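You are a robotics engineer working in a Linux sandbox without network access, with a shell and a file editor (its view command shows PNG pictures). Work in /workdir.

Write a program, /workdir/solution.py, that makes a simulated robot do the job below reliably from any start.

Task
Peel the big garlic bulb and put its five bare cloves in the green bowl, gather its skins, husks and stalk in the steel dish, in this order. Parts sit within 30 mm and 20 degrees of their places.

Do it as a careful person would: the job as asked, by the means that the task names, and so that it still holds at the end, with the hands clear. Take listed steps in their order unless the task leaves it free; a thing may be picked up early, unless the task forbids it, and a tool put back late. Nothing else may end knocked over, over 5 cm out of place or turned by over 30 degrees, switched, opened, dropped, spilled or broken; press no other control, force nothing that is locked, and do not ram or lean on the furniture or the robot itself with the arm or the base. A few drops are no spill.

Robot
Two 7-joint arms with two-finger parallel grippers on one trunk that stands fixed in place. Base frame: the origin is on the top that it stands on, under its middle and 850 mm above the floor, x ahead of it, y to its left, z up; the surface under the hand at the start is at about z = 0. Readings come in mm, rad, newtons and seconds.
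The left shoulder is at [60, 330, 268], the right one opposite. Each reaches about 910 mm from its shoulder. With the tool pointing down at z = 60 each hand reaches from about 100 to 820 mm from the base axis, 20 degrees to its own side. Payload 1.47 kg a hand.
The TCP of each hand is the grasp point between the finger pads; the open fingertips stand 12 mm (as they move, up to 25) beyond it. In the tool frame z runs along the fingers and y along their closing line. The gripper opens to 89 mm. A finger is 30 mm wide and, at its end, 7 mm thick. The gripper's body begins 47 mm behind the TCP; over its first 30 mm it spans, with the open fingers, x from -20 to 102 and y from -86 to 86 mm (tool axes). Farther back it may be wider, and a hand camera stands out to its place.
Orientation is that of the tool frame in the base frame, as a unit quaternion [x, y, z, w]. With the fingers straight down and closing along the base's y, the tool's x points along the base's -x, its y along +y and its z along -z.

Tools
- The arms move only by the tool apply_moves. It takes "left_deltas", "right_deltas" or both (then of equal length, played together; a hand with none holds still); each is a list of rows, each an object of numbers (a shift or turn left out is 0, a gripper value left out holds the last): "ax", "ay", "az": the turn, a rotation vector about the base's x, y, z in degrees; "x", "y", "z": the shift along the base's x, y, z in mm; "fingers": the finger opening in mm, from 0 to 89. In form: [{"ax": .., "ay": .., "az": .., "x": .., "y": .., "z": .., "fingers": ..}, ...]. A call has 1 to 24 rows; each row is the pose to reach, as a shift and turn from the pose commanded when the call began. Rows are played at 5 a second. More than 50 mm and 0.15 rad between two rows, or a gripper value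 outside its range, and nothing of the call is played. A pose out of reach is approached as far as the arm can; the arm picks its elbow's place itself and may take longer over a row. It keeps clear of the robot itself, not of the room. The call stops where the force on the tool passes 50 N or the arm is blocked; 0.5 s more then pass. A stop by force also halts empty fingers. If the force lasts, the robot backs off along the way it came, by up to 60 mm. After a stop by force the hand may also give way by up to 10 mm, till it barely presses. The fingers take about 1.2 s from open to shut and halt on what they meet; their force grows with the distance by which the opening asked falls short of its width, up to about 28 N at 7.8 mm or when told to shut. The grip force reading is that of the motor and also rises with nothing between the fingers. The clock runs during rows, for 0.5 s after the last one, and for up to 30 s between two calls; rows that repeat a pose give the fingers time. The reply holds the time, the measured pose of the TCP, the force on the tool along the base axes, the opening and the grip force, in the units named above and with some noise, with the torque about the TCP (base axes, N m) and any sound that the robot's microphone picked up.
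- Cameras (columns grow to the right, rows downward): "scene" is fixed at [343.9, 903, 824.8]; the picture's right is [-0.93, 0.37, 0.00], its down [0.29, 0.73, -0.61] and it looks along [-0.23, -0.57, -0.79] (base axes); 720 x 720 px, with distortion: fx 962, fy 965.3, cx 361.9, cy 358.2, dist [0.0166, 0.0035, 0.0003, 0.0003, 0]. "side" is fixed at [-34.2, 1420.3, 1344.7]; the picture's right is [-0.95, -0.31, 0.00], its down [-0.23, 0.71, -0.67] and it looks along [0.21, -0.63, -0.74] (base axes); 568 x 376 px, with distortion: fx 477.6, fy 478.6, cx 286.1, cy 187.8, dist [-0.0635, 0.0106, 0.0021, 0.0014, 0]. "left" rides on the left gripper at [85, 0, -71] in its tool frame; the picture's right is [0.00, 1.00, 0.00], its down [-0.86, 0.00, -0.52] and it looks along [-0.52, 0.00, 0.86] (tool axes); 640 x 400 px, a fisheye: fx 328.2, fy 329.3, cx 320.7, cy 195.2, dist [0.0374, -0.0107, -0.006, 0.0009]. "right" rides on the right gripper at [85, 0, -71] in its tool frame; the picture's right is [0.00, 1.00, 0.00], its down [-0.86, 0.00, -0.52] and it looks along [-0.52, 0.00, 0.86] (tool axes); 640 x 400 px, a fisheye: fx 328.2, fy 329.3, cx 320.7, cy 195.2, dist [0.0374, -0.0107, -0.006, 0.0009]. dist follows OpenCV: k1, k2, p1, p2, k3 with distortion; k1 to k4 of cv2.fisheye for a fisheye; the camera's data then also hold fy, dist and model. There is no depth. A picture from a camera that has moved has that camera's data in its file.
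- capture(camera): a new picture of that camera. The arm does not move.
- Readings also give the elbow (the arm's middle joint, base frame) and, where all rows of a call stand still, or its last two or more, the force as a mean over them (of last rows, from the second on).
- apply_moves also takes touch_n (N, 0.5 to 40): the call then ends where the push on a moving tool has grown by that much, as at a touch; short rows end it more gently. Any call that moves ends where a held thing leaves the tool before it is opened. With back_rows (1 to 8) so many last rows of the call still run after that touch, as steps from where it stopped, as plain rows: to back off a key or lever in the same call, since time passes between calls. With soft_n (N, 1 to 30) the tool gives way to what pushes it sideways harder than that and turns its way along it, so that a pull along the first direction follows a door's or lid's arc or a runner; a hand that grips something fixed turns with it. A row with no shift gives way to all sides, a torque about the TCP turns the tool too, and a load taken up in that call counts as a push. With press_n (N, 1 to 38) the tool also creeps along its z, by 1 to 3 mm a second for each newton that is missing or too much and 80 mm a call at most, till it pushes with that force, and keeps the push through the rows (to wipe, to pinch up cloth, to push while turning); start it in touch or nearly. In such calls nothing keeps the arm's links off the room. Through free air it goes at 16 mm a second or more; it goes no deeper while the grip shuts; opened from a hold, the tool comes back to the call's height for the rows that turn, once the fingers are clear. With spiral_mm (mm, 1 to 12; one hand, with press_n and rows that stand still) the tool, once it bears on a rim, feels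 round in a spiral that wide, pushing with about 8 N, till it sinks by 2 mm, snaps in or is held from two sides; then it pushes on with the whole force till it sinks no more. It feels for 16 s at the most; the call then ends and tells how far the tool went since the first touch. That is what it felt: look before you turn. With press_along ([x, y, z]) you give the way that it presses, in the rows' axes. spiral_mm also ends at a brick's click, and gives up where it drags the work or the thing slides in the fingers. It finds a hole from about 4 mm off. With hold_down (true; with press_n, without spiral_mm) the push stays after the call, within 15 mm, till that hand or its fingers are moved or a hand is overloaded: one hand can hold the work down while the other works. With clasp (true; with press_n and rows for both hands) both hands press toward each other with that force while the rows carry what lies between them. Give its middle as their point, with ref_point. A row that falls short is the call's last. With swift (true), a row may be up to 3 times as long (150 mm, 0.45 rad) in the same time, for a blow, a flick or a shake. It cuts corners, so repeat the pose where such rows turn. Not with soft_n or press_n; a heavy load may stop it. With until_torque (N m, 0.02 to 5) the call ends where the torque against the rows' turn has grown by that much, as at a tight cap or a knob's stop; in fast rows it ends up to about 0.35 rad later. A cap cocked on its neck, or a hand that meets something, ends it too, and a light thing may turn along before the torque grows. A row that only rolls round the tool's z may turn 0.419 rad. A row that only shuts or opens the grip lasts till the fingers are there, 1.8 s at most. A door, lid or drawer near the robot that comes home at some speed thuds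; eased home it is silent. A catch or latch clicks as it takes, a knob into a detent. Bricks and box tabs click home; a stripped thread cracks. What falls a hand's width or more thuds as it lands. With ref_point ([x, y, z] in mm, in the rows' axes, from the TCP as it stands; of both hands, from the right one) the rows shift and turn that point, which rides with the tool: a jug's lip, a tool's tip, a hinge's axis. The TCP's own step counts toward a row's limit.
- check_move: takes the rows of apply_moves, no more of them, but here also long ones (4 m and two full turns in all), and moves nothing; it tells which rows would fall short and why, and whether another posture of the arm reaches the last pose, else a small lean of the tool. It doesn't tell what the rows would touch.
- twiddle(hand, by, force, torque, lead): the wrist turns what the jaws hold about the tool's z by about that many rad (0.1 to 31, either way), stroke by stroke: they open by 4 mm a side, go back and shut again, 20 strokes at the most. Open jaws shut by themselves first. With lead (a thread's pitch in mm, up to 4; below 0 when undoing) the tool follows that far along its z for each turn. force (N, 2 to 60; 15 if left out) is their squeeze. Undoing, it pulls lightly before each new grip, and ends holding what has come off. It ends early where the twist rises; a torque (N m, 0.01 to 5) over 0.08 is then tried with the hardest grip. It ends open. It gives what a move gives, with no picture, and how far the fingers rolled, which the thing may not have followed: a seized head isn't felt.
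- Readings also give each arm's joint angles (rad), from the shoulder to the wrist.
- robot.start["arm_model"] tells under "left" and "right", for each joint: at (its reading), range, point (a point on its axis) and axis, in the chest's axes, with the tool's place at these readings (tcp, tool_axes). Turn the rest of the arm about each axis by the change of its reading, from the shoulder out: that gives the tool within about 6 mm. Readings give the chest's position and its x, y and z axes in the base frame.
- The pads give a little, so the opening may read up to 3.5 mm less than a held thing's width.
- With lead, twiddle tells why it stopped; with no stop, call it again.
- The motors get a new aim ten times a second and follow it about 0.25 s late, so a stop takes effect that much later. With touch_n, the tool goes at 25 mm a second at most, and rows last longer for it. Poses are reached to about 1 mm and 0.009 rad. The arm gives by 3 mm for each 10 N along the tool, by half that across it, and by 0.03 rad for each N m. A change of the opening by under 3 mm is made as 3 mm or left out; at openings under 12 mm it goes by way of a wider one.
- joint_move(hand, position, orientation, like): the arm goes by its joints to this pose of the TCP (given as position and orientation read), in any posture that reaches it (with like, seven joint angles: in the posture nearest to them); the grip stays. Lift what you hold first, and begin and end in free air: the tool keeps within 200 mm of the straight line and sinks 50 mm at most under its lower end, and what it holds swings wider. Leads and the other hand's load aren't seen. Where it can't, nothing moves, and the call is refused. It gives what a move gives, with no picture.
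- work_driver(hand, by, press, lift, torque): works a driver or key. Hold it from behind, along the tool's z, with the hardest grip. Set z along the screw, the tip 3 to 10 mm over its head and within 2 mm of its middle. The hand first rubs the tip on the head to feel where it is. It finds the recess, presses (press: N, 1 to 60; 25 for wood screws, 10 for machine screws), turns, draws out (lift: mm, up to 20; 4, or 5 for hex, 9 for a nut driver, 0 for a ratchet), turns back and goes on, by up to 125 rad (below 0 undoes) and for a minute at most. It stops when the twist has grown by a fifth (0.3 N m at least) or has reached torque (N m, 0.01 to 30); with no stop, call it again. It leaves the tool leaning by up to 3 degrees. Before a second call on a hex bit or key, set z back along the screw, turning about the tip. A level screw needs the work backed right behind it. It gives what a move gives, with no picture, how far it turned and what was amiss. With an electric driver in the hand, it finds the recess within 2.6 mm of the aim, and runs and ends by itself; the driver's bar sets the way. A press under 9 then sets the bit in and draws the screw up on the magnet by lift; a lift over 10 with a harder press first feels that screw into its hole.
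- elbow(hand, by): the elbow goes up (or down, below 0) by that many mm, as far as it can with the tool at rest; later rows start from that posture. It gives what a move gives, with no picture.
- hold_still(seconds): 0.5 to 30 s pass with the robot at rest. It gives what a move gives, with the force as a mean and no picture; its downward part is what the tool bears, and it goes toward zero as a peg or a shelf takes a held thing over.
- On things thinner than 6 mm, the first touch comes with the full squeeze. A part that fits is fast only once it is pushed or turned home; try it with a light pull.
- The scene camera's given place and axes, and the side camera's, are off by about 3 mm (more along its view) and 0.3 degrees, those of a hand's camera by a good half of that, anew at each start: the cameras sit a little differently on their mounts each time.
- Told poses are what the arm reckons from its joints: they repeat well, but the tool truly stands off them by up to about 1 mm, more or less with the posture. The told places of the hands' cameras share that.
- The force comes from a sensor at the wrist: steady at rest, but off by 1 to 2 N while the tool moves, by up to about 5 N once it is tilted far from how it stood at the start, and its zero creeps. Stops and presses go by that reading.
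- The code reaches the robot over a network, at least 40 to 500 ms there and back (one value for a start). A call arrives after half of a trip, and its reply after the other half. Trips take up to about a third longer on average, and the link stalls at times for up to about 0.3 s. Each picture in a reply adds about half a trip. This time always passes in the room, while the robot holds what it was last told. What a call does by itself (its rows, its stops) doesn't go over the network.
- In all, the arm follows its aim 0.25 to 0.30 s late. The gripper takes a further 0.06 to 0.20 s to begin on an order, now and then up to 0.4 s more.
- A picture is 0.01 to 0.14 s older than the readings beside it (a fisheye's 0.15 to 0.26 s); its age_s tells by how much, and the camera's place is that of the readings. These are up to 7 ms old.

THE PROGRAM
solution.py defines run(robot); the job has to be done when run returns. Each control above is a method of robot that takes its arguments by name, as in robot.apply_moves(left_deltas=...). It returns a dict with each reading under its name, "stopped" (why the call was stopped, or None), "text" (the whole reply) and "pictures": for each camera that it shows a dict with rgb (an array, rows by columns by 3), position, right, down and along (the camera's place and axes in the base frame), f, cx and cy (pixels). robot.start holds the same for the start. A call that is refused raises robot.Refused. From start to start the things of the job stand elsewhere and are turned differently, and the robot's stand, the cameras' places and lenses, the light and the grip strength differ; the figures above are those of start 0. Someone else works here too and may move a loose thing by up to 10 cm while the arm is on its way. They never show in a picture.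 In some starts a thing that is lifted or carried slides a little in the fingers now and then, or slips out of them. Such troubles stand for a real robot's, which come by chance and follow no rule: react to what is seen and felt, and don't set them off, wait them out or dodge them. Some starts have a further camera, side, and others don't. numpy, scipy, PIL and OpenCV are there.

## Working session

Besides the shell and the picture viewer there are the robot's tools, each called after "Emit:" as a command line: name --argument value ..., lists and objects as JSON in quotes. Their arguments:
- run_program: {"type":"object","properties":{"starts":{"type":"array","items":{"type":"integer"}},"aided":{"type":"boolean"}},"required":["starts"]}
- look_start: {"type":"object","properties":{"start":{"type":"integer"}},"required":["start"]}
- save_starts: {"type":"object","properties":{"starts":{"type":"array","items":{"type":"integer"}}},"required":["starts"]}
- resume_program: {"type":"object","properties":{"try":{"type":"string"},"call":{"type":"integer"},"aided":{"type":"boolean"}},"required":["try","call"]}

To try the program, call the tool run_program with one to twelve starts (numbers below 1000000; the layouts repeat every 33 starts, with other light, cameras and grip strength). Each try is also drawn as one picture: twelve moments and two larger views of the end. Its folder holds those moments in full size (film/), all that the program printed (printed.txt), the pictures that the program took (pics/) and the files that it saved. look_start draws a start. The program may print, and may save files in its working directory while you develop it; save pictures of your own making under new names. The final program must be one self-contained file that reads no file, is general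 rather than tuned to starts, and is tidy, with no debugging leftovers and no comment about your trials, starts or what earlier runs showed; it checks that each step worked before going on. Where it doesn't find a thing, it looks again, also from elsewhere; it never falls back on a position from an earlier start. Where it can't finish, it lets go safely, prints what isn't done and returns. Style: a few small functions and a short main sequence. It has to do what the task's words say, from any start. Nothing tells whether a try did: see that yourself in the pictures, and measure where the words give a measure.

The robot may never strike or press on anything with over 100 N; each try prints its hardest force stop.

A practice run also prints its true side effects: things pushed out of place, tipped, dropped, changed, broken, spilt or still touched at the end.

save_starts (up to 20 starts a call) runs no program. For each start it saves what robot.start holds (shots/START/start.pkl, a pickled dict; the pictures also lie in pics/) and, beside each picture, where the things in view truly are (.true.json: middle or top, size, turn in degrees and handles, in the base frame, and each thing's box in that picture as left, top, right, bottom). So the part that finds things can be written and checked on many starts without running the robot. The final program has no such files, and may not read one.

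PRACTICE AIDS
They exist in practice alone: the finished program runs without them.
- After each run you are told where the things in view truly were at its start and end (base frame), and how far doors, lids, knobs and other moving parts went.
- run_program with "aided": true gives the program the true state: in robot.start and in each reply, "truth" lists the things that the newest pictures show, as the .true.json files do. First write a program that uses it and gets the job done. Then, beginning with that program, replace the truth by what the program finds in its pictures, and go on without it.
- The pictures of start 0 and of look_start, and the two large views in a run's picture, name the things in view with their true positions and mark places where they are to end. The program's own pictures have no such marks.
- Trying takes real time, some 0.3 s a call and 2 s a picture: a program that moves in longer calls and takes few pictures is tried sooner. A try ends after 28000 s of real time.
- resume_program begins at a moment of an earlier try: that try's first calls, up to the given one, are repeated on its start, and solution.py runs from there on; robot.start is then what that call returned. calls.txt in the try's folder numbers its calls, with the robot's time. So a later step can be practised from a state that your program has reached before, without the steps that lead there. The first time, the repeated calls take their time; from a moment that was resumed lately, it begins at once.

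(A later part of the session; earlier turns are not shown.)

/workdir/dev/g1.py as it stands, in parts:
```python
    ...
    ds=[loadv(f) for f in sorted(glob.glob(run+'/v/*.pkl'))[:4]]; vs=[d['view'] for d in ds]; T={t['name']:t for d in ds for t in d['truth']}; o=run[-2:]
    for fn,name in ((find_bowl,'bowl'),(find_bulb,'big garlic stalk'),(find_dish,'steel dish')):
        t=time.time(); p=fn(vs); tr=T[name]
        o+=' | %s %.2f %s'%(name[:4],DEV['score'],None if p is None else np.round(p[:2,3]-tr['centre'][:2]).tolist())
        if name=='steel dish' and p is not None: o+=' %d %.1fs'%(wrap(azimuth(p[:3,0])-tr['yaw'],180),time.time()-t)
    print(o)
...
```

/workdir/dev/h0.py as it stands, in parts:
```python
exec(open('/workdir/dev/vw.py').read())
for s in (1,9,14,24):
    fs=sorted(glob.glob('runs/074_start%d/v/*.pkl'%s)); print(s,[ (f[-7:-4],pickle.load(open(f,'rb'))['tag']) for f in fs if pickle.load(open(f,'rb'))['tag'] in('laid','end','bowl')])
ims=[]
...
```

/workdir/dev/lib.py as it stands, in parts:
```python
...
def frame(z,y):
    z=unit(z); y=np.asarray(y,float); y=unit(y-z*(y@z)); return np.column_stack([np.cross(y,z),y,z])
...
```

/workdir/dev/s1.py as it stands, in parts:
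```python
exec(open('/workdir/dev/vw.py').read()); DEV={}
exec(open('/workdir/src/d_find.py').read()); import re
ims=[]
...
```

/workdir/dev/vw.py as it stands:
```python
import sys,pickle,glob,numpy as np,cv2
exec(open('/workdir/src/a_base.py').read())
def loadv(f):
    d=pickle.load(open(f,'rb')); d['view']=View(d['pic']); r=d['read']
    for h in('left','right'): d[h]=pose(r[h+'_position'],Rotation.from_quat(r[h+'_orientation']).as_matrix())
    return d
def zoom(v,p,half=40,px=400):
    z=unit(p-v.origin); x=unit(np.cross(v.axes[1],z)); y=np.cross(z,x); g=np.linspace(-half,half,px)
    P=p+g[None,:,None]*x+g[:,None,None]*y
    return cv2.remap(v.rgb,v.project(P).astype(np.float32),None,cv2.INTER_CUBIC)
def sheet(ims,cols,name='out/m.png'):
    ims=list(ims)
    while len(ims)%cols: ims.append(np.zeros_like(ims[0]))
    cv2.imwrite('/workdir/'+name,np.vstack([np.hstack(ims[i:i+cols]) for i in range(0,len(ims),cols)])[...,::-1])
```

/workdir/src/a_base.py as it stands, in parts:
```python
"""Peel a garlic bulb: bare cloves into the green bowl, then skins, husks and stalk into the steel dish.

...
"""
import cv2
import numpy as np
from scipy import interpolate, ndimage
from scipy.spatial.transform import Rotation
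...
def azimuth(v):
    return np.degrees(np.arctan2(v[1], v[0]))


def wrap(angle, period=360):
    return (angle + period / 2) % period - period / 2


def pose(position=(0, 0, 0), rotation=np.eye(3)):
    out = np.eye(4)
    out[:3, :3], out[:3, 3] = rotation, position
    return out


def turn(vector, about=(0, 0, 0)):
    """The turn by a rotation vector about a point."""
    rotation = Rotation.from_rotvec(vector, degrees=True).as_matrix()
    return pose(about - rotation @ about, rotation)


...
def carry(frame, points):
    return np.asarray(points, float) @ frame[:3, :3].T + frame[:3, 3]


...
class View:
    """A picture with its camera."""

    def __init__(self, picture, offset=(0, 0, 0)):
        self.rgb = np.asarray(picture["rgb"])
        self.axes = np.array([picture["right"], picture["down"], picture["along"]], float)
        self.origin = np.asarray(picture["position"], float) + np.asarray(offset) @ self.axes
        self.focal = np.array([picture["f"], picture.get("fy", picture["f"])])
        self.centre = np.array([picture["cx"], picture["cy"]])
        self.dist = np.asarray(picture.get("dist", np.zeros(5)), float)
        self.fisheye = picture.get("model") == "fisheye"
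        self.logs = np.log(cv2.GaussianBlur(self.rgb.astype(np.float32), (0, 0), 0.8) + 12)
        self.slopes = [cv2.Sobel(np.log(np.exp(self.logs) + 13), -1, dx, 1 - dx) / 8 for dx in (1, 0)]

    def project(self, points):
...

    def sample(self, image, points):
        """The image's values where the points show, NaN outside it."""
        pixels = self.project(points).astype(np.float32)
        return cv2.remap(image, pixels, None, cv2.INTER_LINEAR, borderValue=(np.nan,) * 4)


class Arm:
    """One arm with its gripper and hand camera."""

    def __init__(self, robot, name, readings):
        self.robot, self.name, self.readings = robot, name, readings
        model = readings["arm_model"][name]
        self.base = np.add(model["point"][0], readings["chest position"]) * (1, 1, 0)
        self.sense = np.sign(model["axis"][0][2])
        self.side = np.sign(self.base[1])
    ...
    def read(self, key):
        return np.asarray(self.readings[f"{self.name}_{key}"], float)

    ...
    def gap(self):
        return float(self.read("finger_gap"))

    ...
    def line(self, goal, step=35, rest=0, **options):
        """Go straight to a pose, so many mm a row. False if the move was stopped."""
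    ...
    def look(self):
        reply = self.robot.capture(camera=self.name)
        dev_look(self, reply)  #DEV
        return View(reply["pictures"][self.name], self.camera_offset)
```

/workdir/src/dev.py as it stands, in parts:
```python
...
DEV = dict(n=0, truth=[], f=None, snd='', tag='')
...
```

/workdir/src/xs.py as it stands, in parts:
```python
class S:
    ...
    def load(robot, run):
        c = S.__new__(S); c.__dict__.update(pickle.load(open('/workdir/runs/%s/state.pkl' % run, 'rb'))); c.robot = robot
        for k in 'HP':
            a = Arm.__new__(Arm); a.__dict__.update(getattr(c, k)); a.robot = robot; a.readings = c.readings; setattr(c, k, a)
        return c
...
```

View /workdir/out/m.png

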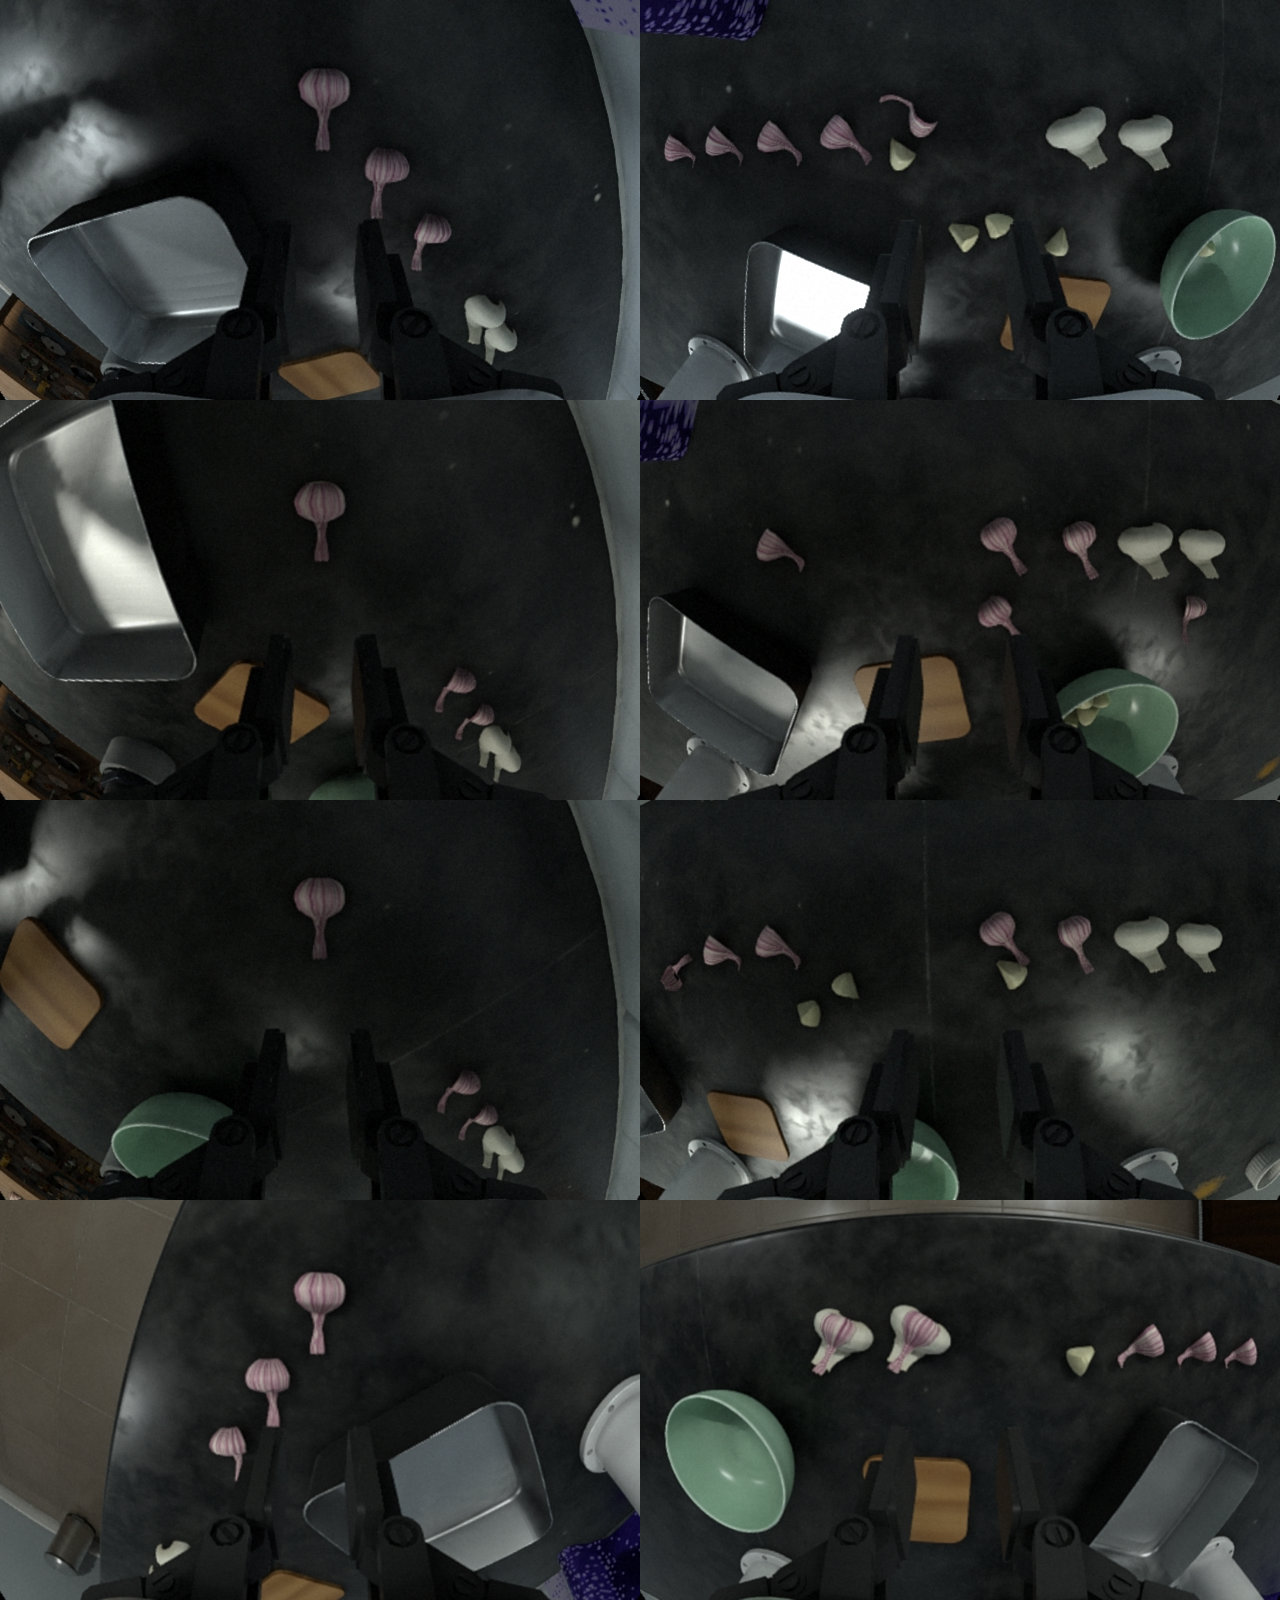

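```bash
cd /workdir; df -h . | tail -1; du -sh runs; grep -h moved runs/080_*/log.txt | cut -c1-40; cat runs/079*/log.txt | grep -A1 '^clove' | cut -c1-200 | head -24; python3 - <<'E'
import pickle,glob
d=pickle.load(open('/workdir/shots/0/start.pkl','rb')); print([k for k in d]); 
E
grep -h -o "<[^>]*>" runs/07*/log.txt | sort | uniq -c | sort -rn | head
```

```text
/dev/vda        252G  3.1G   79G   4% /
1.5G	runs
moved [0.0, 0.0, 0.0] [0.3, -0.0, 0.1] [
moved [0.0, 0.0, 0.0] [0.0, 0.2, 0.0] [0
moved [0.0, 0.0, 0.0] [-0.3, -0.1, -0.3]
moved [0.0, 0.0, 0.0] [-0.4, 0.2, 0.4] [
moved [0.0, 0.0, 0.0] [0.0, 0.0, -0.2] [
moved [0.0, 0.0, 0.0] [0.3, -0.1, -0.3] 
moved [0.0, 0.0, 0.0] [-0.1, 0.3, 0.6] [
moved [0.0, 0.0, 0.0] [-0.1, 0.2, -0.3] 
moved [0.0, 0.0, 0.0] [-0.3, 0.0, 0.0] [
moved [0.0, 0.0, 0.0] [-0.1, 0.2, -0.1] 
moved [0.0, 0.0, 0.0] [0.8, 0.5, 0.3] [0
moved [0.0, 0.0, 0.0] [0.1, 0.0, -0.4] [
clove18 phi25 touch 0.5 [0.2 2.9] [0.4 5.2] [0.1 0.8]<pop>  c:153,17,227,306,85 [] [52]
refit [-0.1, 0.3, 0.3] [0.5, 0.4, 0.2]
--
clove90 phi25 touch 0.2 [0.2 2.8] [-0.5 0.4]<pop>  c:153,20,227,305 [([1.0, 5.0, 10.0], 29)] [52]
refit [0.1, -0.5, -0.2] [0.2, 0.4, 0.1]
--
clove162 phi10 touch -0.1 [0.1 2.9] [0.5 5.9] [0.1 0.8]<pop>  c:12,224,307 [([1.0, -35.0, 10.0], 29), ([3.0, 7.0, 11.0], 49)] [55]
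refit [0.8, -0.1, -0.1] [0.5, 0.3, 0.3]
--
clove234 phi35 touch -0.3 [-0.1 2.8] [-0.1 0.2]<pop>  c:11,305 [([1.0, -75.0, 10.0], 29), ([8.0, -37.0, 11.0], 17), ([6.0, -3.0, 10.0], 23)] [53]
refit [-0.0, -0.0, -0.0] [0.4, 0.5, 0.3]
--
clove306 phi25 touch 0.2 [0.2 3.7] [-0.7 1.5]<pop><snap>  c:10,293 [([1.0, -115.0, 10.0], 29), ([8.0, -77.0, 11.0], 17)] [51]
refit [-0.3, -0.0, 0.4] [0.2, 0.4, 0.2]
['stopped', 'text', 'clock', 'left_position', 'left_orientation', 'left_contact_force', 'left_moment', 'left_finger_gap', 'left_finger_force', 'left_joint angles', 'left_elbow', 'right_position', 'right_orientation', 'right_contact_force', 'right_moment', 'right_finger_gap', 'right_finger_force', 'right_joint angles', 'right_elbow', 'chest position', 'chest axes', 'pictures', 'arm_model']
    141 <pop>
     27 <snap>
      8 <pop, thud>
      5 <thud>
      2 <snap, snap>
      2 <pop, pop, thud>
      1 <snap, pop, pop, pop, thud>
      1 <pop, pop>
      1 <pop, pop, thud, thud>
      1 <pop, pop, pop>
```

```bash
cd /workdir; cp -r src out/src_ctx6; cat > src/d_find.py <<'E'
# ---------------------------------------------------------------- finding things on the counter

CELL = 2.0
BOWL_RADIUS, BOWL_HEIGHT = 76, 68
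DISH_HALF, DISH_HEIGHT = np.array([100.0, 85.0]), 60
Piece = namedtuple("Piece", "kind place points")


def patch(centre, half_x, half_y):
    """A grid of points on the counter."""
    return np.moveaxis(np.mgrid[-half_x:half_x + 1:CELL, -half_y:half_y + 1:CELL, 0:1], 0, -1)[:, :, 0] + centre * (X + Y)


def ramp(value, low, high):
    return np.clip((value - low) / (high - low), 0, 1)


def tints(logs):
    """Brightness, and how much red and blue there is beside green; all as logarithms."""
    return logs.mean(-1), logs[..., 0] - logs[..., 1], logs[..., 2] - logs[..., 1]


def green(logs):
    level, red, blue = tints(logs)
    return ramp(-red, 0.1, 0.18) * ramp(-blue, 0.03, 0.1) * ramp(level, 3.5, 3.9)


def purple(logs):
    level, red, blue = tints(logs)
    return ramp(red, 0.04, 0.14) * ramp(blue, -0.12, -0.04) * ramp(blue - red, 0.25, 0.1) * ramp(level, 3.5, 3.9)


def pale(logs):
    level, red, blue = tints(logs)
    return ramp(level, 4.2, 4.5) * ramp(abs(red), 0.2, 0.13)


def cream(logs):
    return pale(logs) * ramp(-tints(logs)[2], 0.09, 0.16)


def wooden(logs):
    level, red, blue = tints(logs)
    return ramp(red, 0.1, 0.18) * ramp(red - blue, 0.35, 0.5)


def plan(views, points, measure):
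    """The measure of the colours at these points, as a mean over the views that show them."""
    maps = np.array([measure(view.sample(view.logs, points)) for view in views])
    return (np.nansum(maps, 0) / np.maximum(np.isfinite(maps).sum(0), 1)).astype(np.float32)


def mean_over(image, shape):
    return cv2.filter2D(image.astype(np.float32), -1, np.float32(shape / shape.sum()), borderType=cv2.BORDER_CONSTANT)


def ring(inner, outer):
    reach = np.linalg.norm(patch(0, outer, outer), axis=-1)
    return (reach >= inner) & (reach <= outer)


def best_place(grid, score, least):
    index = np.unravel_index(score.argmax(), score.shape)
    DEV['score'] = score[index]  #DEV
    return pose(grid[index]) if score[index] > least else None


def find_bowl(views, grid):
    greens = plan(views, grid + BOWL_HEIGHT * Z, green)
    return best_place(grid, mean_over(greens, ring(0, BOWL_RADIUS)) - mean_over(greens, ring(BOWL_RADIUS, 96)), 0.35)


def find_bulb(views, grid):
    """A pale round body with purple tabs over it, on a wooden board."""
    body, tabs = plan(views, grid + 28 * Z, pale), plan(views, grid + 55 * Z, purple)
    round_ = mean_over(np.maximum(body, tabs), ring(0, 28)) - mean_over(body, ring(36, 50))
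    return best_place(grid, round_ * np.minimum(mean_over(tabs, ring(0, 16)), 0.25), 0.05)


def dish_distance(points):
    """How far points lie outside the dish's rim, in its own frame."""
    over = abs(points[..., :2]) - (DISH_HALF - 20)
    return np.linalg.norm(np.maximum(over, 0), axis=-1) + np.minimum(over.max(-1), 0) - 20


def edge_runs(logs):
    """Edge strength as a complex number whose angle is twice the edge's."""
    level = cv2.GaussianBlur(logs.mean(-1), (0, 0), 0.8)
    slope = cv2.Sobel(level, -1, 0, 1) / 8 + 1j * cv2.Sobel(level, -1, 1, 0) / 8
    return slope ** 2 / (abs(slope) ** 2 + 0.05 ** 2)


def find_dish(views, grid):
    """The pose at which the dish's rim lies on edges along all four of its sides."""
    runs = [plan(views, grid + DISH_HEIGHT * Z, lambda logs: part(edge_runs(logs))) for part in (np.real, np.imag)]
    scores = {}
    for angle in range(0, 180, 5):
        local = carry(turn(-angle * Z), patch(0, 130, 130))
        rim = np.exp(-(dish_distance(local) / 3) ** 2)
        along = runs[0] * np.cos(np.radians(2 * angle)) + runs[1] * np.sin(np.radians(2 * angle))
        straight = abs(local[..., :2]) < DISH_HALF - 20
        sides = [(1 - 2 * axis) * mean_over(along, rim * (sign * local[..., axis] > 0) * straight[..., 1 - axis])
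                 for axis in (0, 1) for sign in (1, -1)]
        scores[angle] = (np.mean(sides, 0) + np.min(sides, 0)) / 2
    angle = max(scores, key=lambda angle: scores[angle].max())
    place = best_place(grid, scores[angle], 0.17)
    return None if place is None else place @ turn(angle * Z)


def garlic_map(views, grid):
    """Where all views show something bright just over the counter. Glare shifts from view to view and drops out."""
    votes = []
    for view in views:
        logs = view.sample(view.logs, grid + 10 * Z)
        bright = ramp(logs[..., 0] - np.median(view.logs[..., 0]), 0.3, 0.8)
        votes.append(bright * (1 - wooden(logs)) * (1 - green(logs)))
    return np.fmin.reduce(votes) * (np.isfinite(votes).sum(0) > 1)
E
python3 - <<'E'
import re
s=open('/workdir/src/a_base.py').read()
s=s.replace("import cv2\n","from collections import namedtuple\n\nimport cv2\n").replace("interpolate, ndimage","interpolate, ndimage, spatial")
s=s.replace('''        self.slopes = [''','''        self.slopes = [''')
s=s.replace('''        """The image's values where the points show, NaN outside it."""
        pixels = self.project(points).astype(np.float32)
        return cv2.remap(image, pixels, None, cv2.INTER_LINEAR, borderValue=(np.nan,) * 4)''','''        """The image's values where the points show; NaN outside it and where the camera's own hand hides them."""
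        pixels = self.project(points).astype(np.float32)
        values = cv2.remap(image, pixels, None, cv2.INTER_LINEAR, borderValue=(np.nan,) * 4)
        aside, below = np.moveaxis(abs(pixels - self.centre) * (1, 0) + (pixels - self.centre) * (0, 1), -1, 0)
        values[(below > 12) & (aside < 60 + 1.5 * self.opening + np.maximum(below - 110, 0))] = np.nan
        return values''')
s=s.replace("def __init__(self, picture, offset=(0, 0, 0)):","def __init__(self, picture, offset=(0, 0, 0), opening=0):").replace("        self.rgb = np.asarray(picture[\"rgb\"])\n","        self.rgb, self.opening = np.asarray(picture[\"rgb\"]), opening\n")
s=s.replace("self.camera_offset)\n","self.camera_offset, self.gap())\n")
open('/workdir/src/a_base.py','w').write(s)
s=open('/workdir/dev/vw.py').read()
s=s.replace("d['view']=View(d['pic']); r=d['read']","r=d['read']; d['view']=View(d['pic'],d.get('off',(0,0,0)),r[d['arm']+'_finger_gap'])")
open('/workdir/dev/vw.py','w').write(s)
E
cat > dev/h1.py <<'E'
exec(open('/workdir/dev/vw.py').read())
ims=[]
for f in ('runs/080_start50/v/001.pkl','runs/080_start50/v/005.pkl','runs/080_start50/v/008.pkl','runs/074_start9/v/086.pkl','runs/074_start9/v/064.pkl','runs/074_start9/v/021.pkl'):
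    d=loadv(f); im=cv2.convertScaleAbs(d['view'].rgb,alpha=2.5); v=d['view']; print(f,d['tag'],v.opening,v.centre)
    for x in range(0,640,40): cv2.line(im,(x,0),(x,400),(0,90,0),1)
    for y in range(0,400,40): cv2.line(im,(0,y),(640,y),(0,90,0),1)
    ims.append(im)
sheet(ims,2)
E
python3 dev/h1.py
```

```text
runs/080_start50/v/001.pkl survey 88.8 [320.7 195.2]
runs/080_start50/v/005.pkl close 88.8 [320.7 195.2]
runs/080_start50/v/008.pkl calskin 88.8 [320.7 195.2]
runs/074_start9/v/086.pkl end 32.3 [320.7 195.2]
runs/074_start9/v/064.pkl bowl 0.0 [320.7 195.2]
runs/074_start9/v/021.pkl after 18.9 [320.7 195.2]
```

View /workdir/out/m.png

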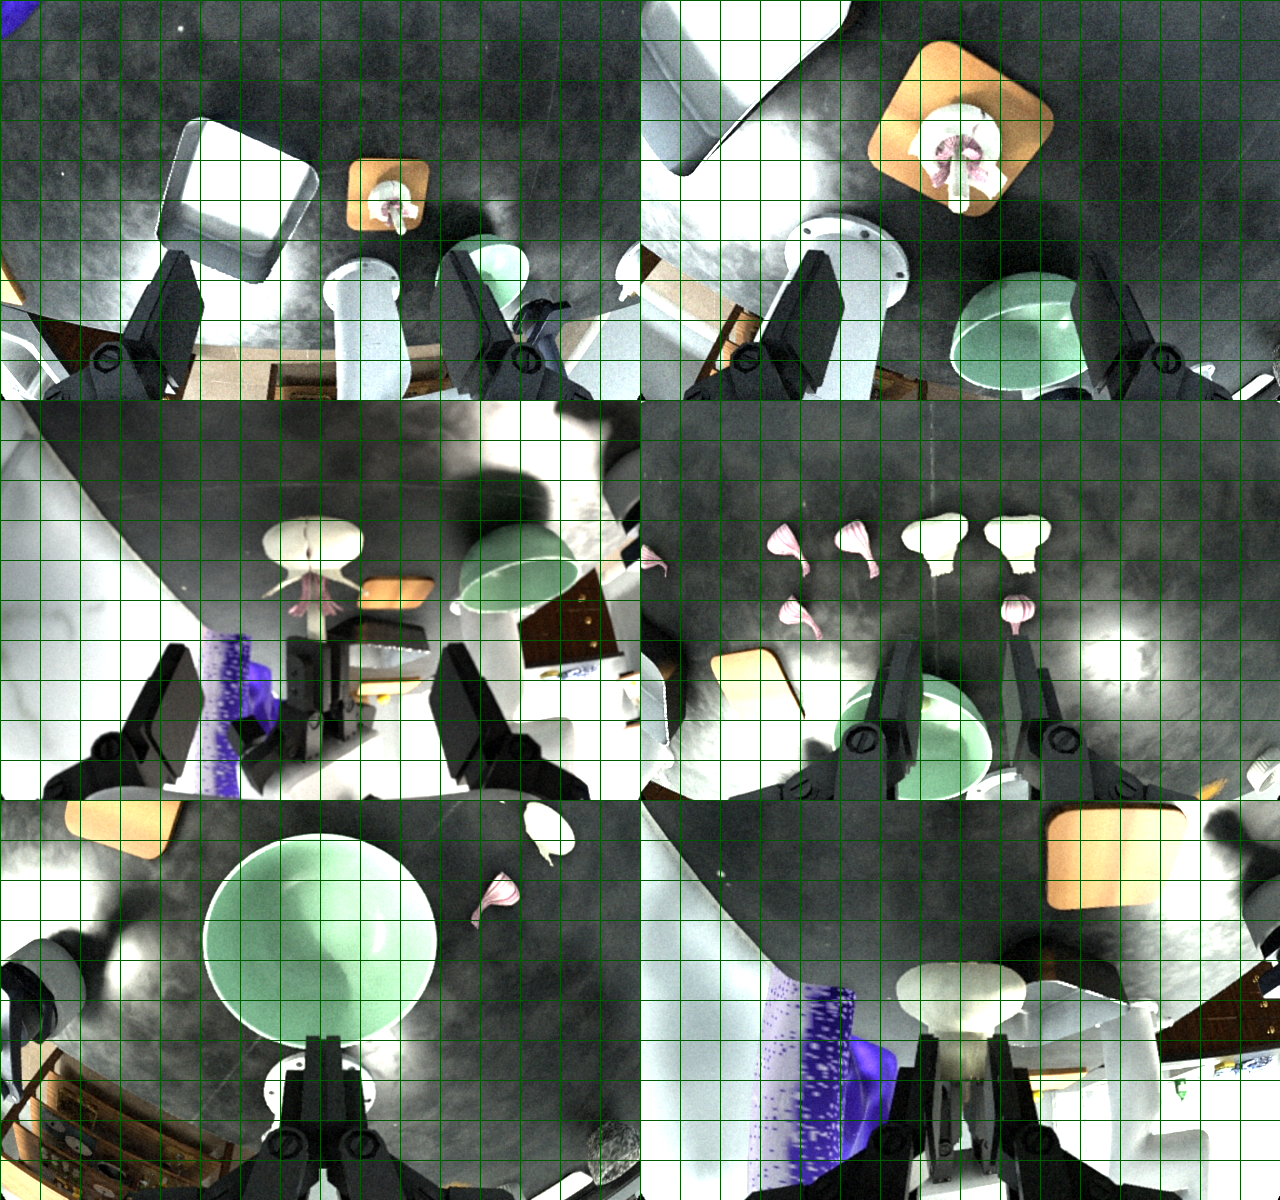

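```bash
cd /workdir; python3 - <<'E'
s=open('/workdir/src/a_base.py').read()
a=s.index('    def sample(self, image, points):'); b=s.index('class Arm:')
s=s[:a]+'''    def colours(self, points):
        """The logarithms of the colours where the points show; NaN outside the picture and behind the fingers."""
        pixels = self.project(points).astype(np.float32)
        logs = cv2.remap(self.logs, pixels, None, cv2.INTER_LINEAR, borderValue=(np.nan,) * 4)
        aside, below = abs(pixels[..., 0] - self.centre[0]), pixels[..., 1] - self.centre[1]
        width = 25 + 0.4 * below + 1.5 * np.maximum(below - 140, 0)
        logs[(below > 33) & (aside > 1.2 * self.opening - 4) & (aside < 1.4 * self.opening + width)] = np.nan
        return logs


'''+s[b:]
open('/workdir/src/a_base.py','w').write(s)
s=open('/workdir/src/d_find.py').read()
s=s.replace("view.sample(view.logs, ","view.colours(")
open('/workdir/src/d_find.py','w').write(s)
E
cat > dev/h2.py <<'E'
exec(open('/workdir/dev/vw.py').read()); DEV={}
exec(open('/workdir/src/d_find.py').read()); import time
ims=[]; G=patch(np.array([250,0,0]),300,720)
for run in sorted(glob.glob('runs/080_*')):
    ds=[loadv(f) for f in sorted(glob.glob(run+'/v/*.pkl'))[:6]]; vs=[d['view'] for d in ds]; T={t['name']:t for d in ds for t in d['truth']}; o=run[-2:]
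    for fn,name,v,g in ((find_bowl,'bowl',vs[:4],G),(find_bulb,'big garlic stalk',vs[:4],G),(find_bulb,'big garlic stalk',vs[4:],patch(np.array(T['big garlic stalk']['centre'])+(20.5,30.5,0),150,150)),(find_dish,'steel dish',vs[:4],G)):
        t=time.time(); p=fn(v,g); tr=T[name]
        o+=' | %s %.2f %s'%(name[:4],DEV['score'],None if p is None else np.round(p[:2,3]-tr['centre'][:2]).tolist())
        if name=='steel dish' and p is not None: o+=' %d %.1fs'%(wrap(azimuth(p[:3,0])-tr['yaw'],180),time.time()-t)
    print(o)
    ims.append(cv2.cvtColor(np.uint8(np.nan_to_num(garlic_map(vs[:4],G))*255)[::-1,::-1],cv2.COLOR_GRAY2RGB)); ims[-1][-2:]=(255,0,0)
sheet(ims,2)
E
python3 dev/h2.py 2>&1 | grep -v Warn
```

```text
35 | bowl 0.72 [-1.0, 1.0] | big  0.19 [2.0, 0.0] | big  0.18 [0.0, -2.0] | stee 0.64 [3.0, -1.0] -1 7.8s
36 | bowl 0.87 [0.0, 1.0] | big  0.16 [0.0, 2.0] | big  0.16 [-4.0, -2.0] | stee 0.54 [1.0, -2.0] 2 7.5s
39 | bowl 0.86 [1.0, 0.0] | big  0.16 [5.0, 4.0] | big  0.19 [-2.0, 0.0] | stee 0.65 [3.0, -1.0] 0 7.5s
43 | bowl 0.76 [2.0, 2.0] | big  0.16 [4.0, 5.0] | big  0.17 [0.0, 0.0] | stee 0.64 [3.0, 2.0] -1 6.9s
49 | bowl 0.74 [1.0, 2.0] | big  0.19 [3.0, -3.0] | big  0.22 [8.0, 4.0] | stee 0.66 [1.0, 1.0] 1 6.9s
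50 | bowl 0.76 [2.0, 2.0] | big  0.16 [1.0, -2.0] | big  0.17 [0.0, 2.0] | stee 0.51 [-2.0, 1.0] 2 6.9s
52 | bowl 0.82 [3.0, 0.0] | big  0.17 [4.0, -3.0] | big  0.17 [0.0, 2.0] | stee 0.45 [2.0, -3.0] 3 6.9s
54 | bowl 0.80 [0.0, 8.0] | big  0.19 [1.0, 5.0] | big  0.19 [2.0, 2.0] | stee 0.58 [1.0, 5.0] -2 7.3s
56 | bowl 0.81 [3.0, 0.0] | big  0.16 [5.0, -3.0] | big  0.17 [2.0, -2.0] | stee 0.40 [4.0, 4.0] -1 8.8s
58 | bowl 0.73 [2.0, 2.0] | big  0.21 [1.0, 5.0] | big  0.21 [2.0, 2.0] | stee 0.67 [1.0, 2.0] -2 7.9s
63 | bowl 0.72 [0.0, 3.0] | big  0.18 [1.0, 2.0] | big  0.18 [-2.0, 0.0] | stee 0.61 [-1.0, 0.0] 1 7.4s
64 | bowl 0.79 [3.0, 2.0] | big  0.15 [6.0, 2.0] | big  0.16 [2.0, 4.0] | stee 0.54 [5.0, 5.0] -1 7.4s
```

View /workdir/out/m.png

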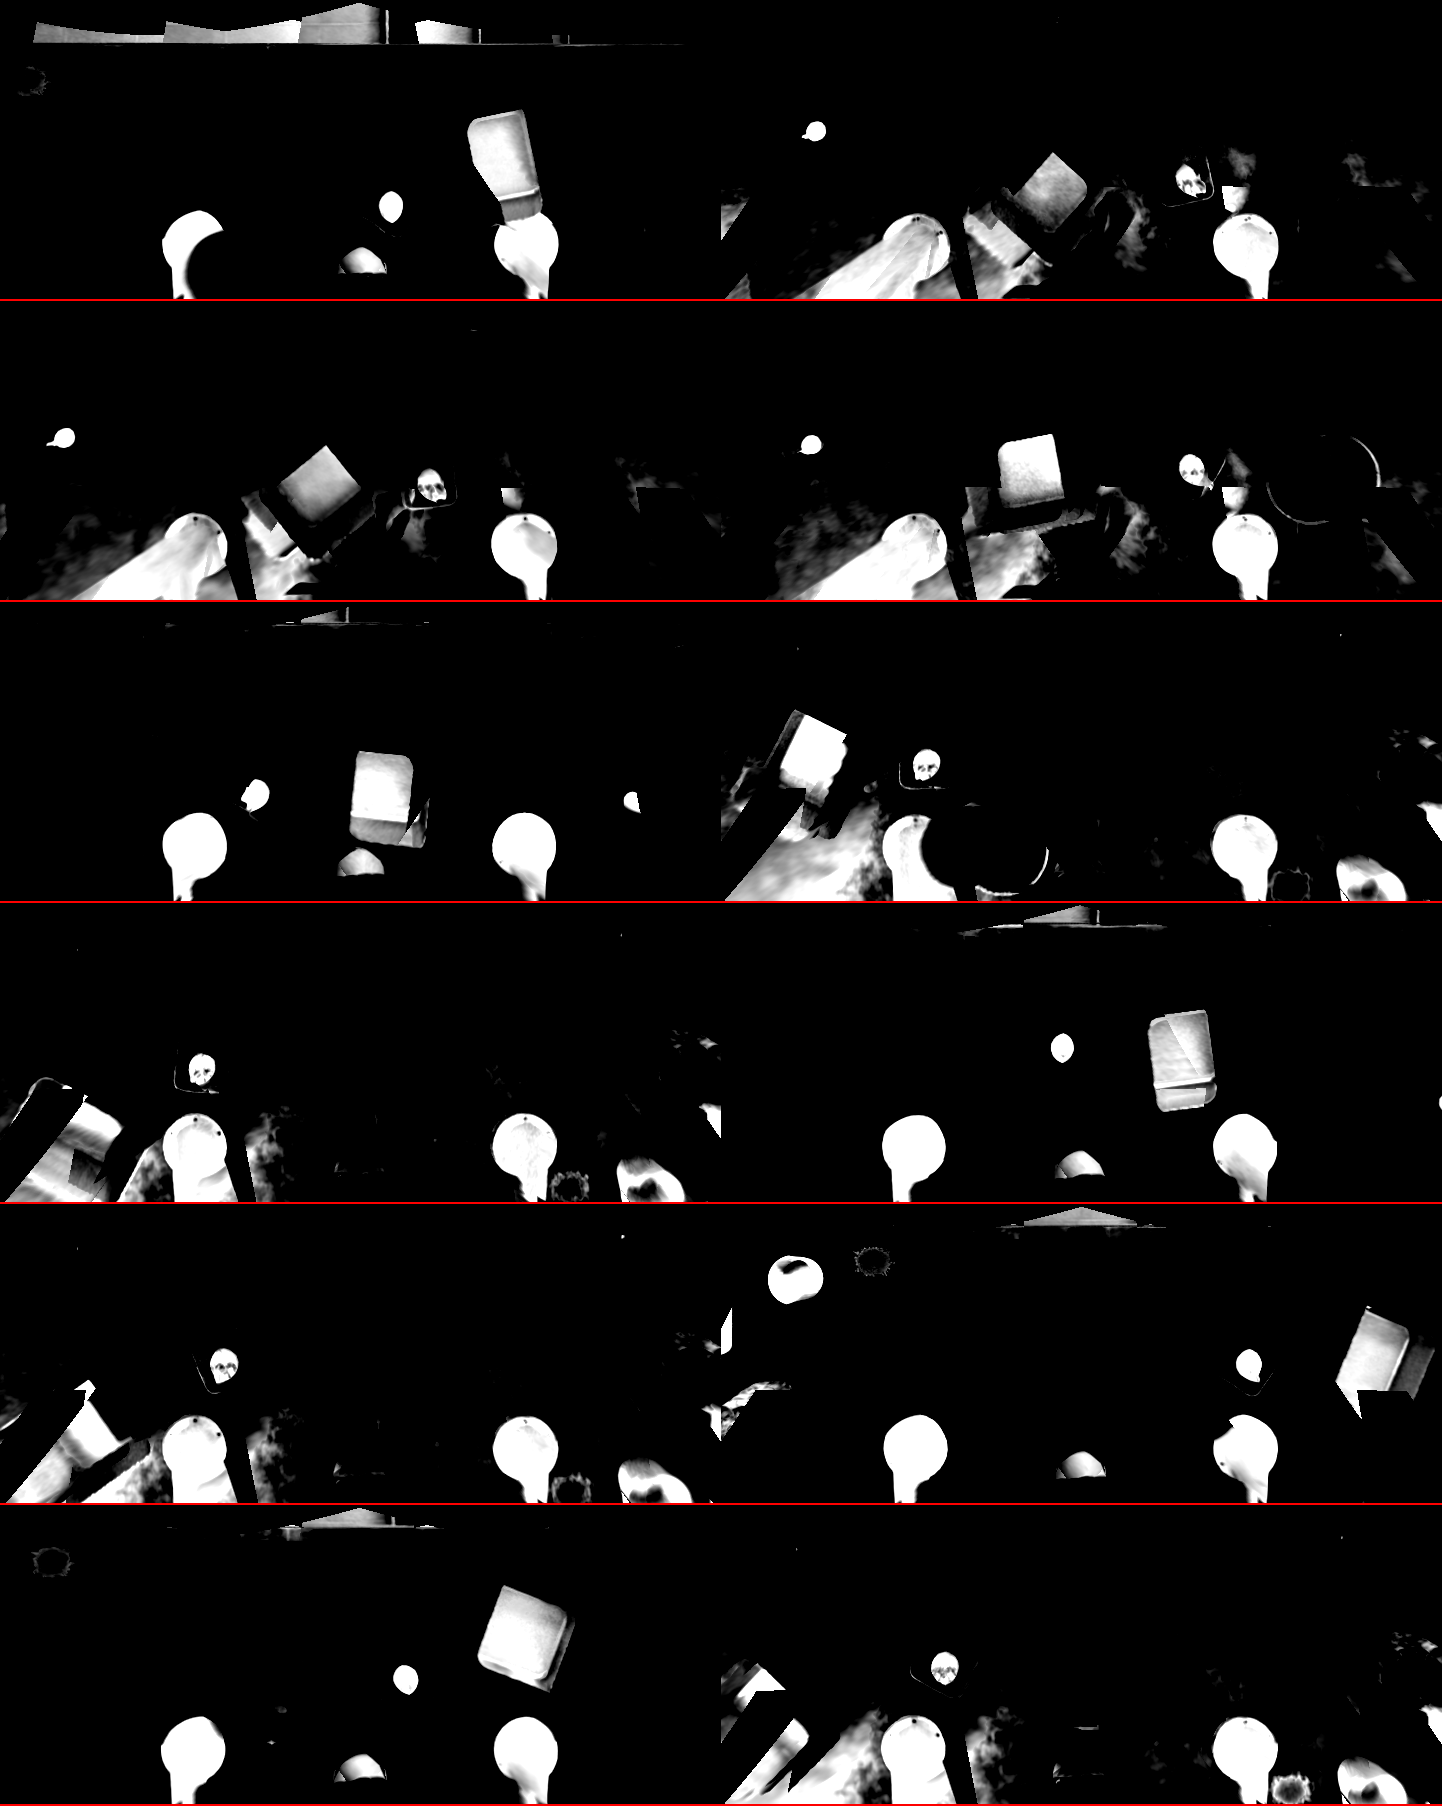

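```bash
cd /workdir; python3 - <<'E'
s=open('/workdir/src/d_find.py').read()
s=s[:s.index('def garlic_map')]+'''def bright(view, logs):
    """How far colours stand out from the dark counter, without being the board's or the bowl's."""
    return ramp(logs[..., 0] - np.median(view.logs[::4, ::4, 0]), 0.3, 0.8) * (1 - wooden(logs)) * (1 - green(logs))


def piece_kind(points, logs):
    length, width = np.sqrt(12 * np.linalg.eigvalsh(np.cov(points[:, :2].T)))[::-1]
    DEV['feat'] = (int(len(points) * CELL ** 2), int(length), int(width), np.round([np.nanmean(f(logs)) for f in (purple, cream, pale)] + [np.nanmean(t) for t in tints(logs)], 2).tolist())  #DEV
    if np.nanmean(purple(logs)) > 0.3:
        return "husk"
    return "stalk" if length > 3.5 * width else "skin" if length * width > 1100 else "clove"


def find_pieces(views, grid):
    """The loose parts of the garlic: bright in all views and with dark around them in one, unlike glare."""
    logs = np.array([view.colours(grid + 10 * Z) for view in views])
    votes = np.array([bright(*pair) for pair in zip(views, logs)])
    solid = (np.fmin.reduce(votes) > 0.5) & (np.isfinite(votes).sum(0) > 1)
    labels, count = ndimage.label(ndimage.binary_opening(solid, np.ones((2, 2))))
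    pieces = []
    for blob in (labels == number for number in range(1, count + 1)):
        if 160 < blob.sum() * CELL ** 2 < 3200:
            around = ndimage.binary_dilation(blob, ring(0, 12)) & ~ndimage.binary_dilation(blob, ring(0, 6))
            if np.nan_to_num(votes[:, around], nan=1).mean(1).min() < 0.45:
                pieces.append(Piece(piece_kind(grid[blob], logs[:, blob]), grid[blob].mean(0), grid[blob]))
                DEV.setdefault('feats', {})[tuple(pieces[-1].place)] = DEV['feat']  #DEV
    return pieces
'''
open('/workdir/src/d_find.py','w').write(s)
E
cat > dev/h3.py <<'E'
exec(open('/workdir/dev/vw.py').read()); DEV={}
exec(open('/workdir/src/d_find.py').read()); import time
G=patch(np.array([250,0,0]),220,720)
for s in (1,9,14,24):
    ds=[d for d in map(loadv,sorted(glob.glob('runs/074_start%d/v/*.pkl'%s))[-3:])]; T=[t for d in ds for t in d['truth'] if 'garlic' in t['name'] and 'board' not in t['name']]
    t0=time.time(); ps=find_pieces([d['view'] for d in ds],G); print(s,round(time.time()-t0,1))
    for p in ps:
        t=min(T,key=lambda t:np.linalg.norm(t['centre'][:2]-p.place[:2])); print('  ',p.kind,np.round(p.place[:2]),t['name'][-5:],np.round(p.place[:2]-t['centre'][:2]),DEV['feats'][tuple(p.place)])
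for run in sorted(glob.glob('runs/080_*')):
    vs=[loadv(f)['view'] for f in sorted(glob.glob(run+'/v/*.pkl'))[:4]]; print(run[-2:],[(p.kind,np.round(p.place[:2]).astype(int).tolist()) for p in find_pieces(vs,G)])
E
python3 dev/h3.py 2>&1 | grep -v Warn
```

```text
1 0.4
   clove [194. -36.] clove [-113.   29.] (468, 34, 16, [0.0, 0.0, 0.5199999809265137, 4.590000152587891, -0.05999999865889549, 0.009999999776482582])
   stalk [ 244. -507.] clove [ -42. -167.] (668, 112, 18, [0.0, 0.0, 0.75, 4.550000190734863, -0.10000000149011612, -0.029999999329447746])
   skin [ 298. -124.] clove [ 2. 37.] (2864, 81, 45, [0.0, 0.3400000035762787, 0.8500000238418579, 4.570000171661377, -0.05000000074505806, -0.07000000029802322])
   clove [311. -67.] clove [ 4. -2.] (480, 24, 19, [0.0, 0.8100000023841858, 0.8399999737739563, 4.659999847412109, -0.03999999910593033, -0.18000000715255737])
   clove [387. -10.] clove [ 2. -5.] (356, 19, 17, [0.0, 0.8299999833106995, 0.9300000071525574, 4.710000038146973, -0.029999999329447746, -0.1599999964237213])
   skin [ 410. -239.]  skin [ 8. -1.] (1640, 47, 35, [0.0, 0.0, 0.9700000286102295, 4.880000114440918, -0.05000000074505806, -0.05999999865889549])
   skin [ 410. -168.]  skin [7. 0.] (1596, 45, 35, [0.0, 0.0, 0.9599999785423279, 4.869999885559082, -0.05000000074505806, -0.05999999865889549])
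   husk [407. 256.]  husk [6. 7.] (744, 37, 22, [0.9300000071525574, 0.0, 0.41999998688697815, 4.550000190734863, 0.17000000178813934, 0.07999999821186066])
   husk [409.  47.]  husk [10.  7.] (544, 24, 23, [0.9100000262260437, 0.0, 0.5899999737739563, 4.590000152587891, 0.15000000596046448, 0.07000000029802322])
   husk [409. 116.]  husk [11.  7.] (568, 26, 21, [0.8600000143051147, 0.0, 0.6299999952316284, 4.53000020980835, 0.14000000059604645, 0.07000000029802322])
   husk [410. 186.]  husk [11.  6.] (660, 29, 23, [0.7300000190734863, 0.0, 0.6600000262260437, 4.53000020980835, 0.12999999523162842, 0.05999999865889549])
   husk [412. -29.]  husk [ -8. -15.] (200, 19, 10, [0.7699999809265137, 0.0, 0.8500000238418579, 4.710000038146973, 0.11999999731779099, 0.03999999910593033])
9 0.3
   stalk [105. 147.]  husk [-289.   40.] (872, 127, 13, [0.0, 0.0, 0.75, 4.539999961853027, -0.029999999329447746, -0.03999999910593033])
   stalk [221. 404.] stalk [-79. -28.] (764, 66, 11, [0.0, 0.0, 0.25, 4.260000228881836, -0.03999999910593033, -0.03999999910593033])
   husk [331. -94.]  husk [2. 9.] (628, 29, 25, [0.9100000262260437, 0.0, 0.27000001072883606, 4.570000171661377, 0.17000000178813934, 0.019999999552965164])
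   husk [ 337. -312.]  husk [11. -3.] (520, 26, 19, [0.8600000143051147, 0.0, 0.5099999904632568, 4.579999923706055, 0.15000000596046448, -0.0])
   skin [ 403. -308.]  skin [1. 1.] (1716, 47, 38, [0.0, 0.20999999344348907, 0.949999988079071, 4.820000171661377, -0.019999999552965164, -0.10000000149011612])
   skin [ 403. -238.]  skin [2. 0.] (1656, 46, 37, [0.0, 0.20999999344348907, 0.9200000166893005, 4.789999961853027, -0.019999999552965164, -0.10000000149011612])
   husk [399. 118.] clove [-3. -0.] (496, 25, 19, [0.9700000286102295, 0.0, 0.27000001072883606, 4.369999885559082, 0.18000000715255737, 0.019999999552965164])
   husk [ 405. -166.]  husk [8. 6.] (500, 24, 20, [0.8999999761581421, 0.0, 0.5699999928474426, 4.650000095367432, 0.15000000596046448, -0.0])
   husk [405. -95.]  husk [8. 6.] (468, 24, 19, [0.9900000095367432, 0.0, 0.28999999165534973, 4.610000133514404, 0.18000000715255737, 0.019999999552965164])
14 0.5
   skin [114. 208.] clove [-221.  122.] (2392, 80, 33, [0.0, 0.3700000047683716, 0.7900000214576721, 4.699999809265137, 0.05000000074505806, -0.11999999731779099])
   skin [231.  80.] clove [-104.   -6.] (1576, 53, 36, [0.0, 0.0, 0.6100000143051147, 4.639999866485596, -0.03999999910593033, -0.03999999910593033])
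   clove [ 208. -309.]  skin [-197.    1.] (216, 21, 10, [0.0, 0.0, 0.3199999928474426, 4.210000038146973, -0.05000000074505806, -0.05999999865889549])
   clove [ 304. -111.] clove [-70.   1.] (800, 36, 22, [0.0, 0.0, 0.10000000149011612, 4.159999847412109, -0.03999999910593033, -0.05000000074505806])
   clove [334.  86.] clove [-1.  0.] (352, 21, 16, [0.0, 0.6800000071525574, 0.6800000071525574, 4.46999979019165, -0.029999999329447746, -0.2199999988079071])
   clove [360.  48.] clove [1. 1.] (304, 19, 15, [0.0, 0.7400000095367432, 0.7400000095367432, 4.449999809265137, -0.03999999910593033, -0.20999999344348907])
   clove [ 370. -108.] clove [-4.  4.] (404, 21, 18, [0.0, 0.7300000190734863, 0.7300000190734863, 4.53000020980835, -0.019999999552965164, -0.20000000298023224])
   husk [385. 267.]  husk [2. 7.] (432, 51, 10, [1.0, 0.0, 0.07000000029802322, 4.21999979019165, 0.20000000298023224, 0.029999999329447746])
   skin [ 407. -307.]  skin [2. 3.] (1744, 47, 39, [0.0, 0.23999999463558197, 0.9399999976158142, 4.760000228881836, -0.029999999329447746, -0.10999999940395355])
   skin [ 406. -236.]  skin [2. 4.] (1652, 45, 38, [0.0, 0.20999999344348907, 0.9200000166893005, 4.739999771118164, -0.029999999329447746, -0.10999999940395355])
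   husk [401. 193.]  husk [ 4. 12.] (724, 30, 25, [0.8100000023841858, 0.0, 0.550000011920929, 4.5, 0.14000000059604645, 0.009999999776482582])
   husk [405. 120.]  husk [ 7. 11.] (612, 25, 23, [0.9100000262260437, 0.0, 0.46000000834465027, 4.440000057220459, 0.15000000596046448, 0.019999999552965164])
   husk [ 410. -162.]  husk [10. 10.] (536, 26, 19, [0.800000011920929, 0.0, 0.6200000047683716, 4.539999961853027, 0.12999999523162842, 0.0])
   husk [410. -94.]  husk [ 9. 11.] (524, 27, 19, [0.9599999785423279, 0.0, 0.4099999964237213, 4.480000019073486, 0.1599999964237213, 0.019999999552965164])
24 0.2
   clove [385. -47.] clove [1. 2.] (448, 22, 19, [0.0, 0.9599999785423279, 0.9599999785423279, 4.809999942779541, -0.009999999776482582, -0.20000000298023224])
   husk [ 400. -254.]  husk [ 0. -6.] (800, 45, 23, [0.949999988079071, 0.0, 0.41999998688697815, 4.619999885559082, 0.17000000178813934, 0.03999999910593033])
   husk [407.  97.]  husk [4. 1.] (1644, 47, 36, [0.4300000071525574, 0.009999999776482582, 0.7400000095367432, 4.809999942779541, 0.07000000029802322, -0.019999999552965164])
   husk [408. 167.]  husk [2. 0.] (1716, 47, 38, [0.3499999940395355, 0.019999999552965164, 0.8600000143051147, 4.829999923706055, 0.05000000074505806, -0.03999999910593033])
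   husk [ 401. -185.]  husk [ 3. -6.] (756, 42, 23, [0.9800000190734863, 0.0, 0.4000000059604645, 4.639999866485596, 0.17000000178813934, 0.03999999910593033])
   husk [ 405. -118.]  husk [ 8. -8.] (652, 27, 24, [0.8399999737739563, 0.0, 0.6899999976158142, 4.679999828338623, 0.14000000059604645, 0.019999999552965164])
35 [('skin', [40, -5]), ('skin', [138, -61]), ('stalk', [467, -164])]
36 [('clove', [36, 96]), ('skin', [156, -304]), ('skin', [288, 532])]
39 [('skin', [181, -142]), ('skin', [276, 594])]
43 [('clove', [75, 175]), ('clove', [115, 226]), ('skin', [160, -304]), ('clove', [175, -49]), ('skin', [210, -225]), ('stalk', [234, -584]), ('skin', [263, 541])]
49 [('skin', [40, -1]), ('clove', [151, -543]), ('skin', [164, 209])]
50 [('skin', [120, -706]), ('clove', [141, 681]), ('stalk', [198, 680]), ('skin', [226, 311]), ('clove', [269, -692])]
52 [('clove', [42, 424]), ('skin', [219, 318]), ('clove', [270, -696])]
54 [('skin', [39, 3]), ('skin', [261, 38])]
56 [('skin', [42, 422]), ('skin', [118, -710]), ('stalk', [112, 703]), ('skin', [229, 274]), ('clove', [265, -703])]
58 [('skin', [40, -3]), ('stalk', [168, 668]), ('skin', [228, -336]), ('stalk', [290, 709])]
63 [('skin', [38, -2]), ('skin', [202, -91])]
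64 [('skin', [120, -707]), ('skin', [189, 646]), ('skin', [226, 274]), ('clove', [269, -695])]
```

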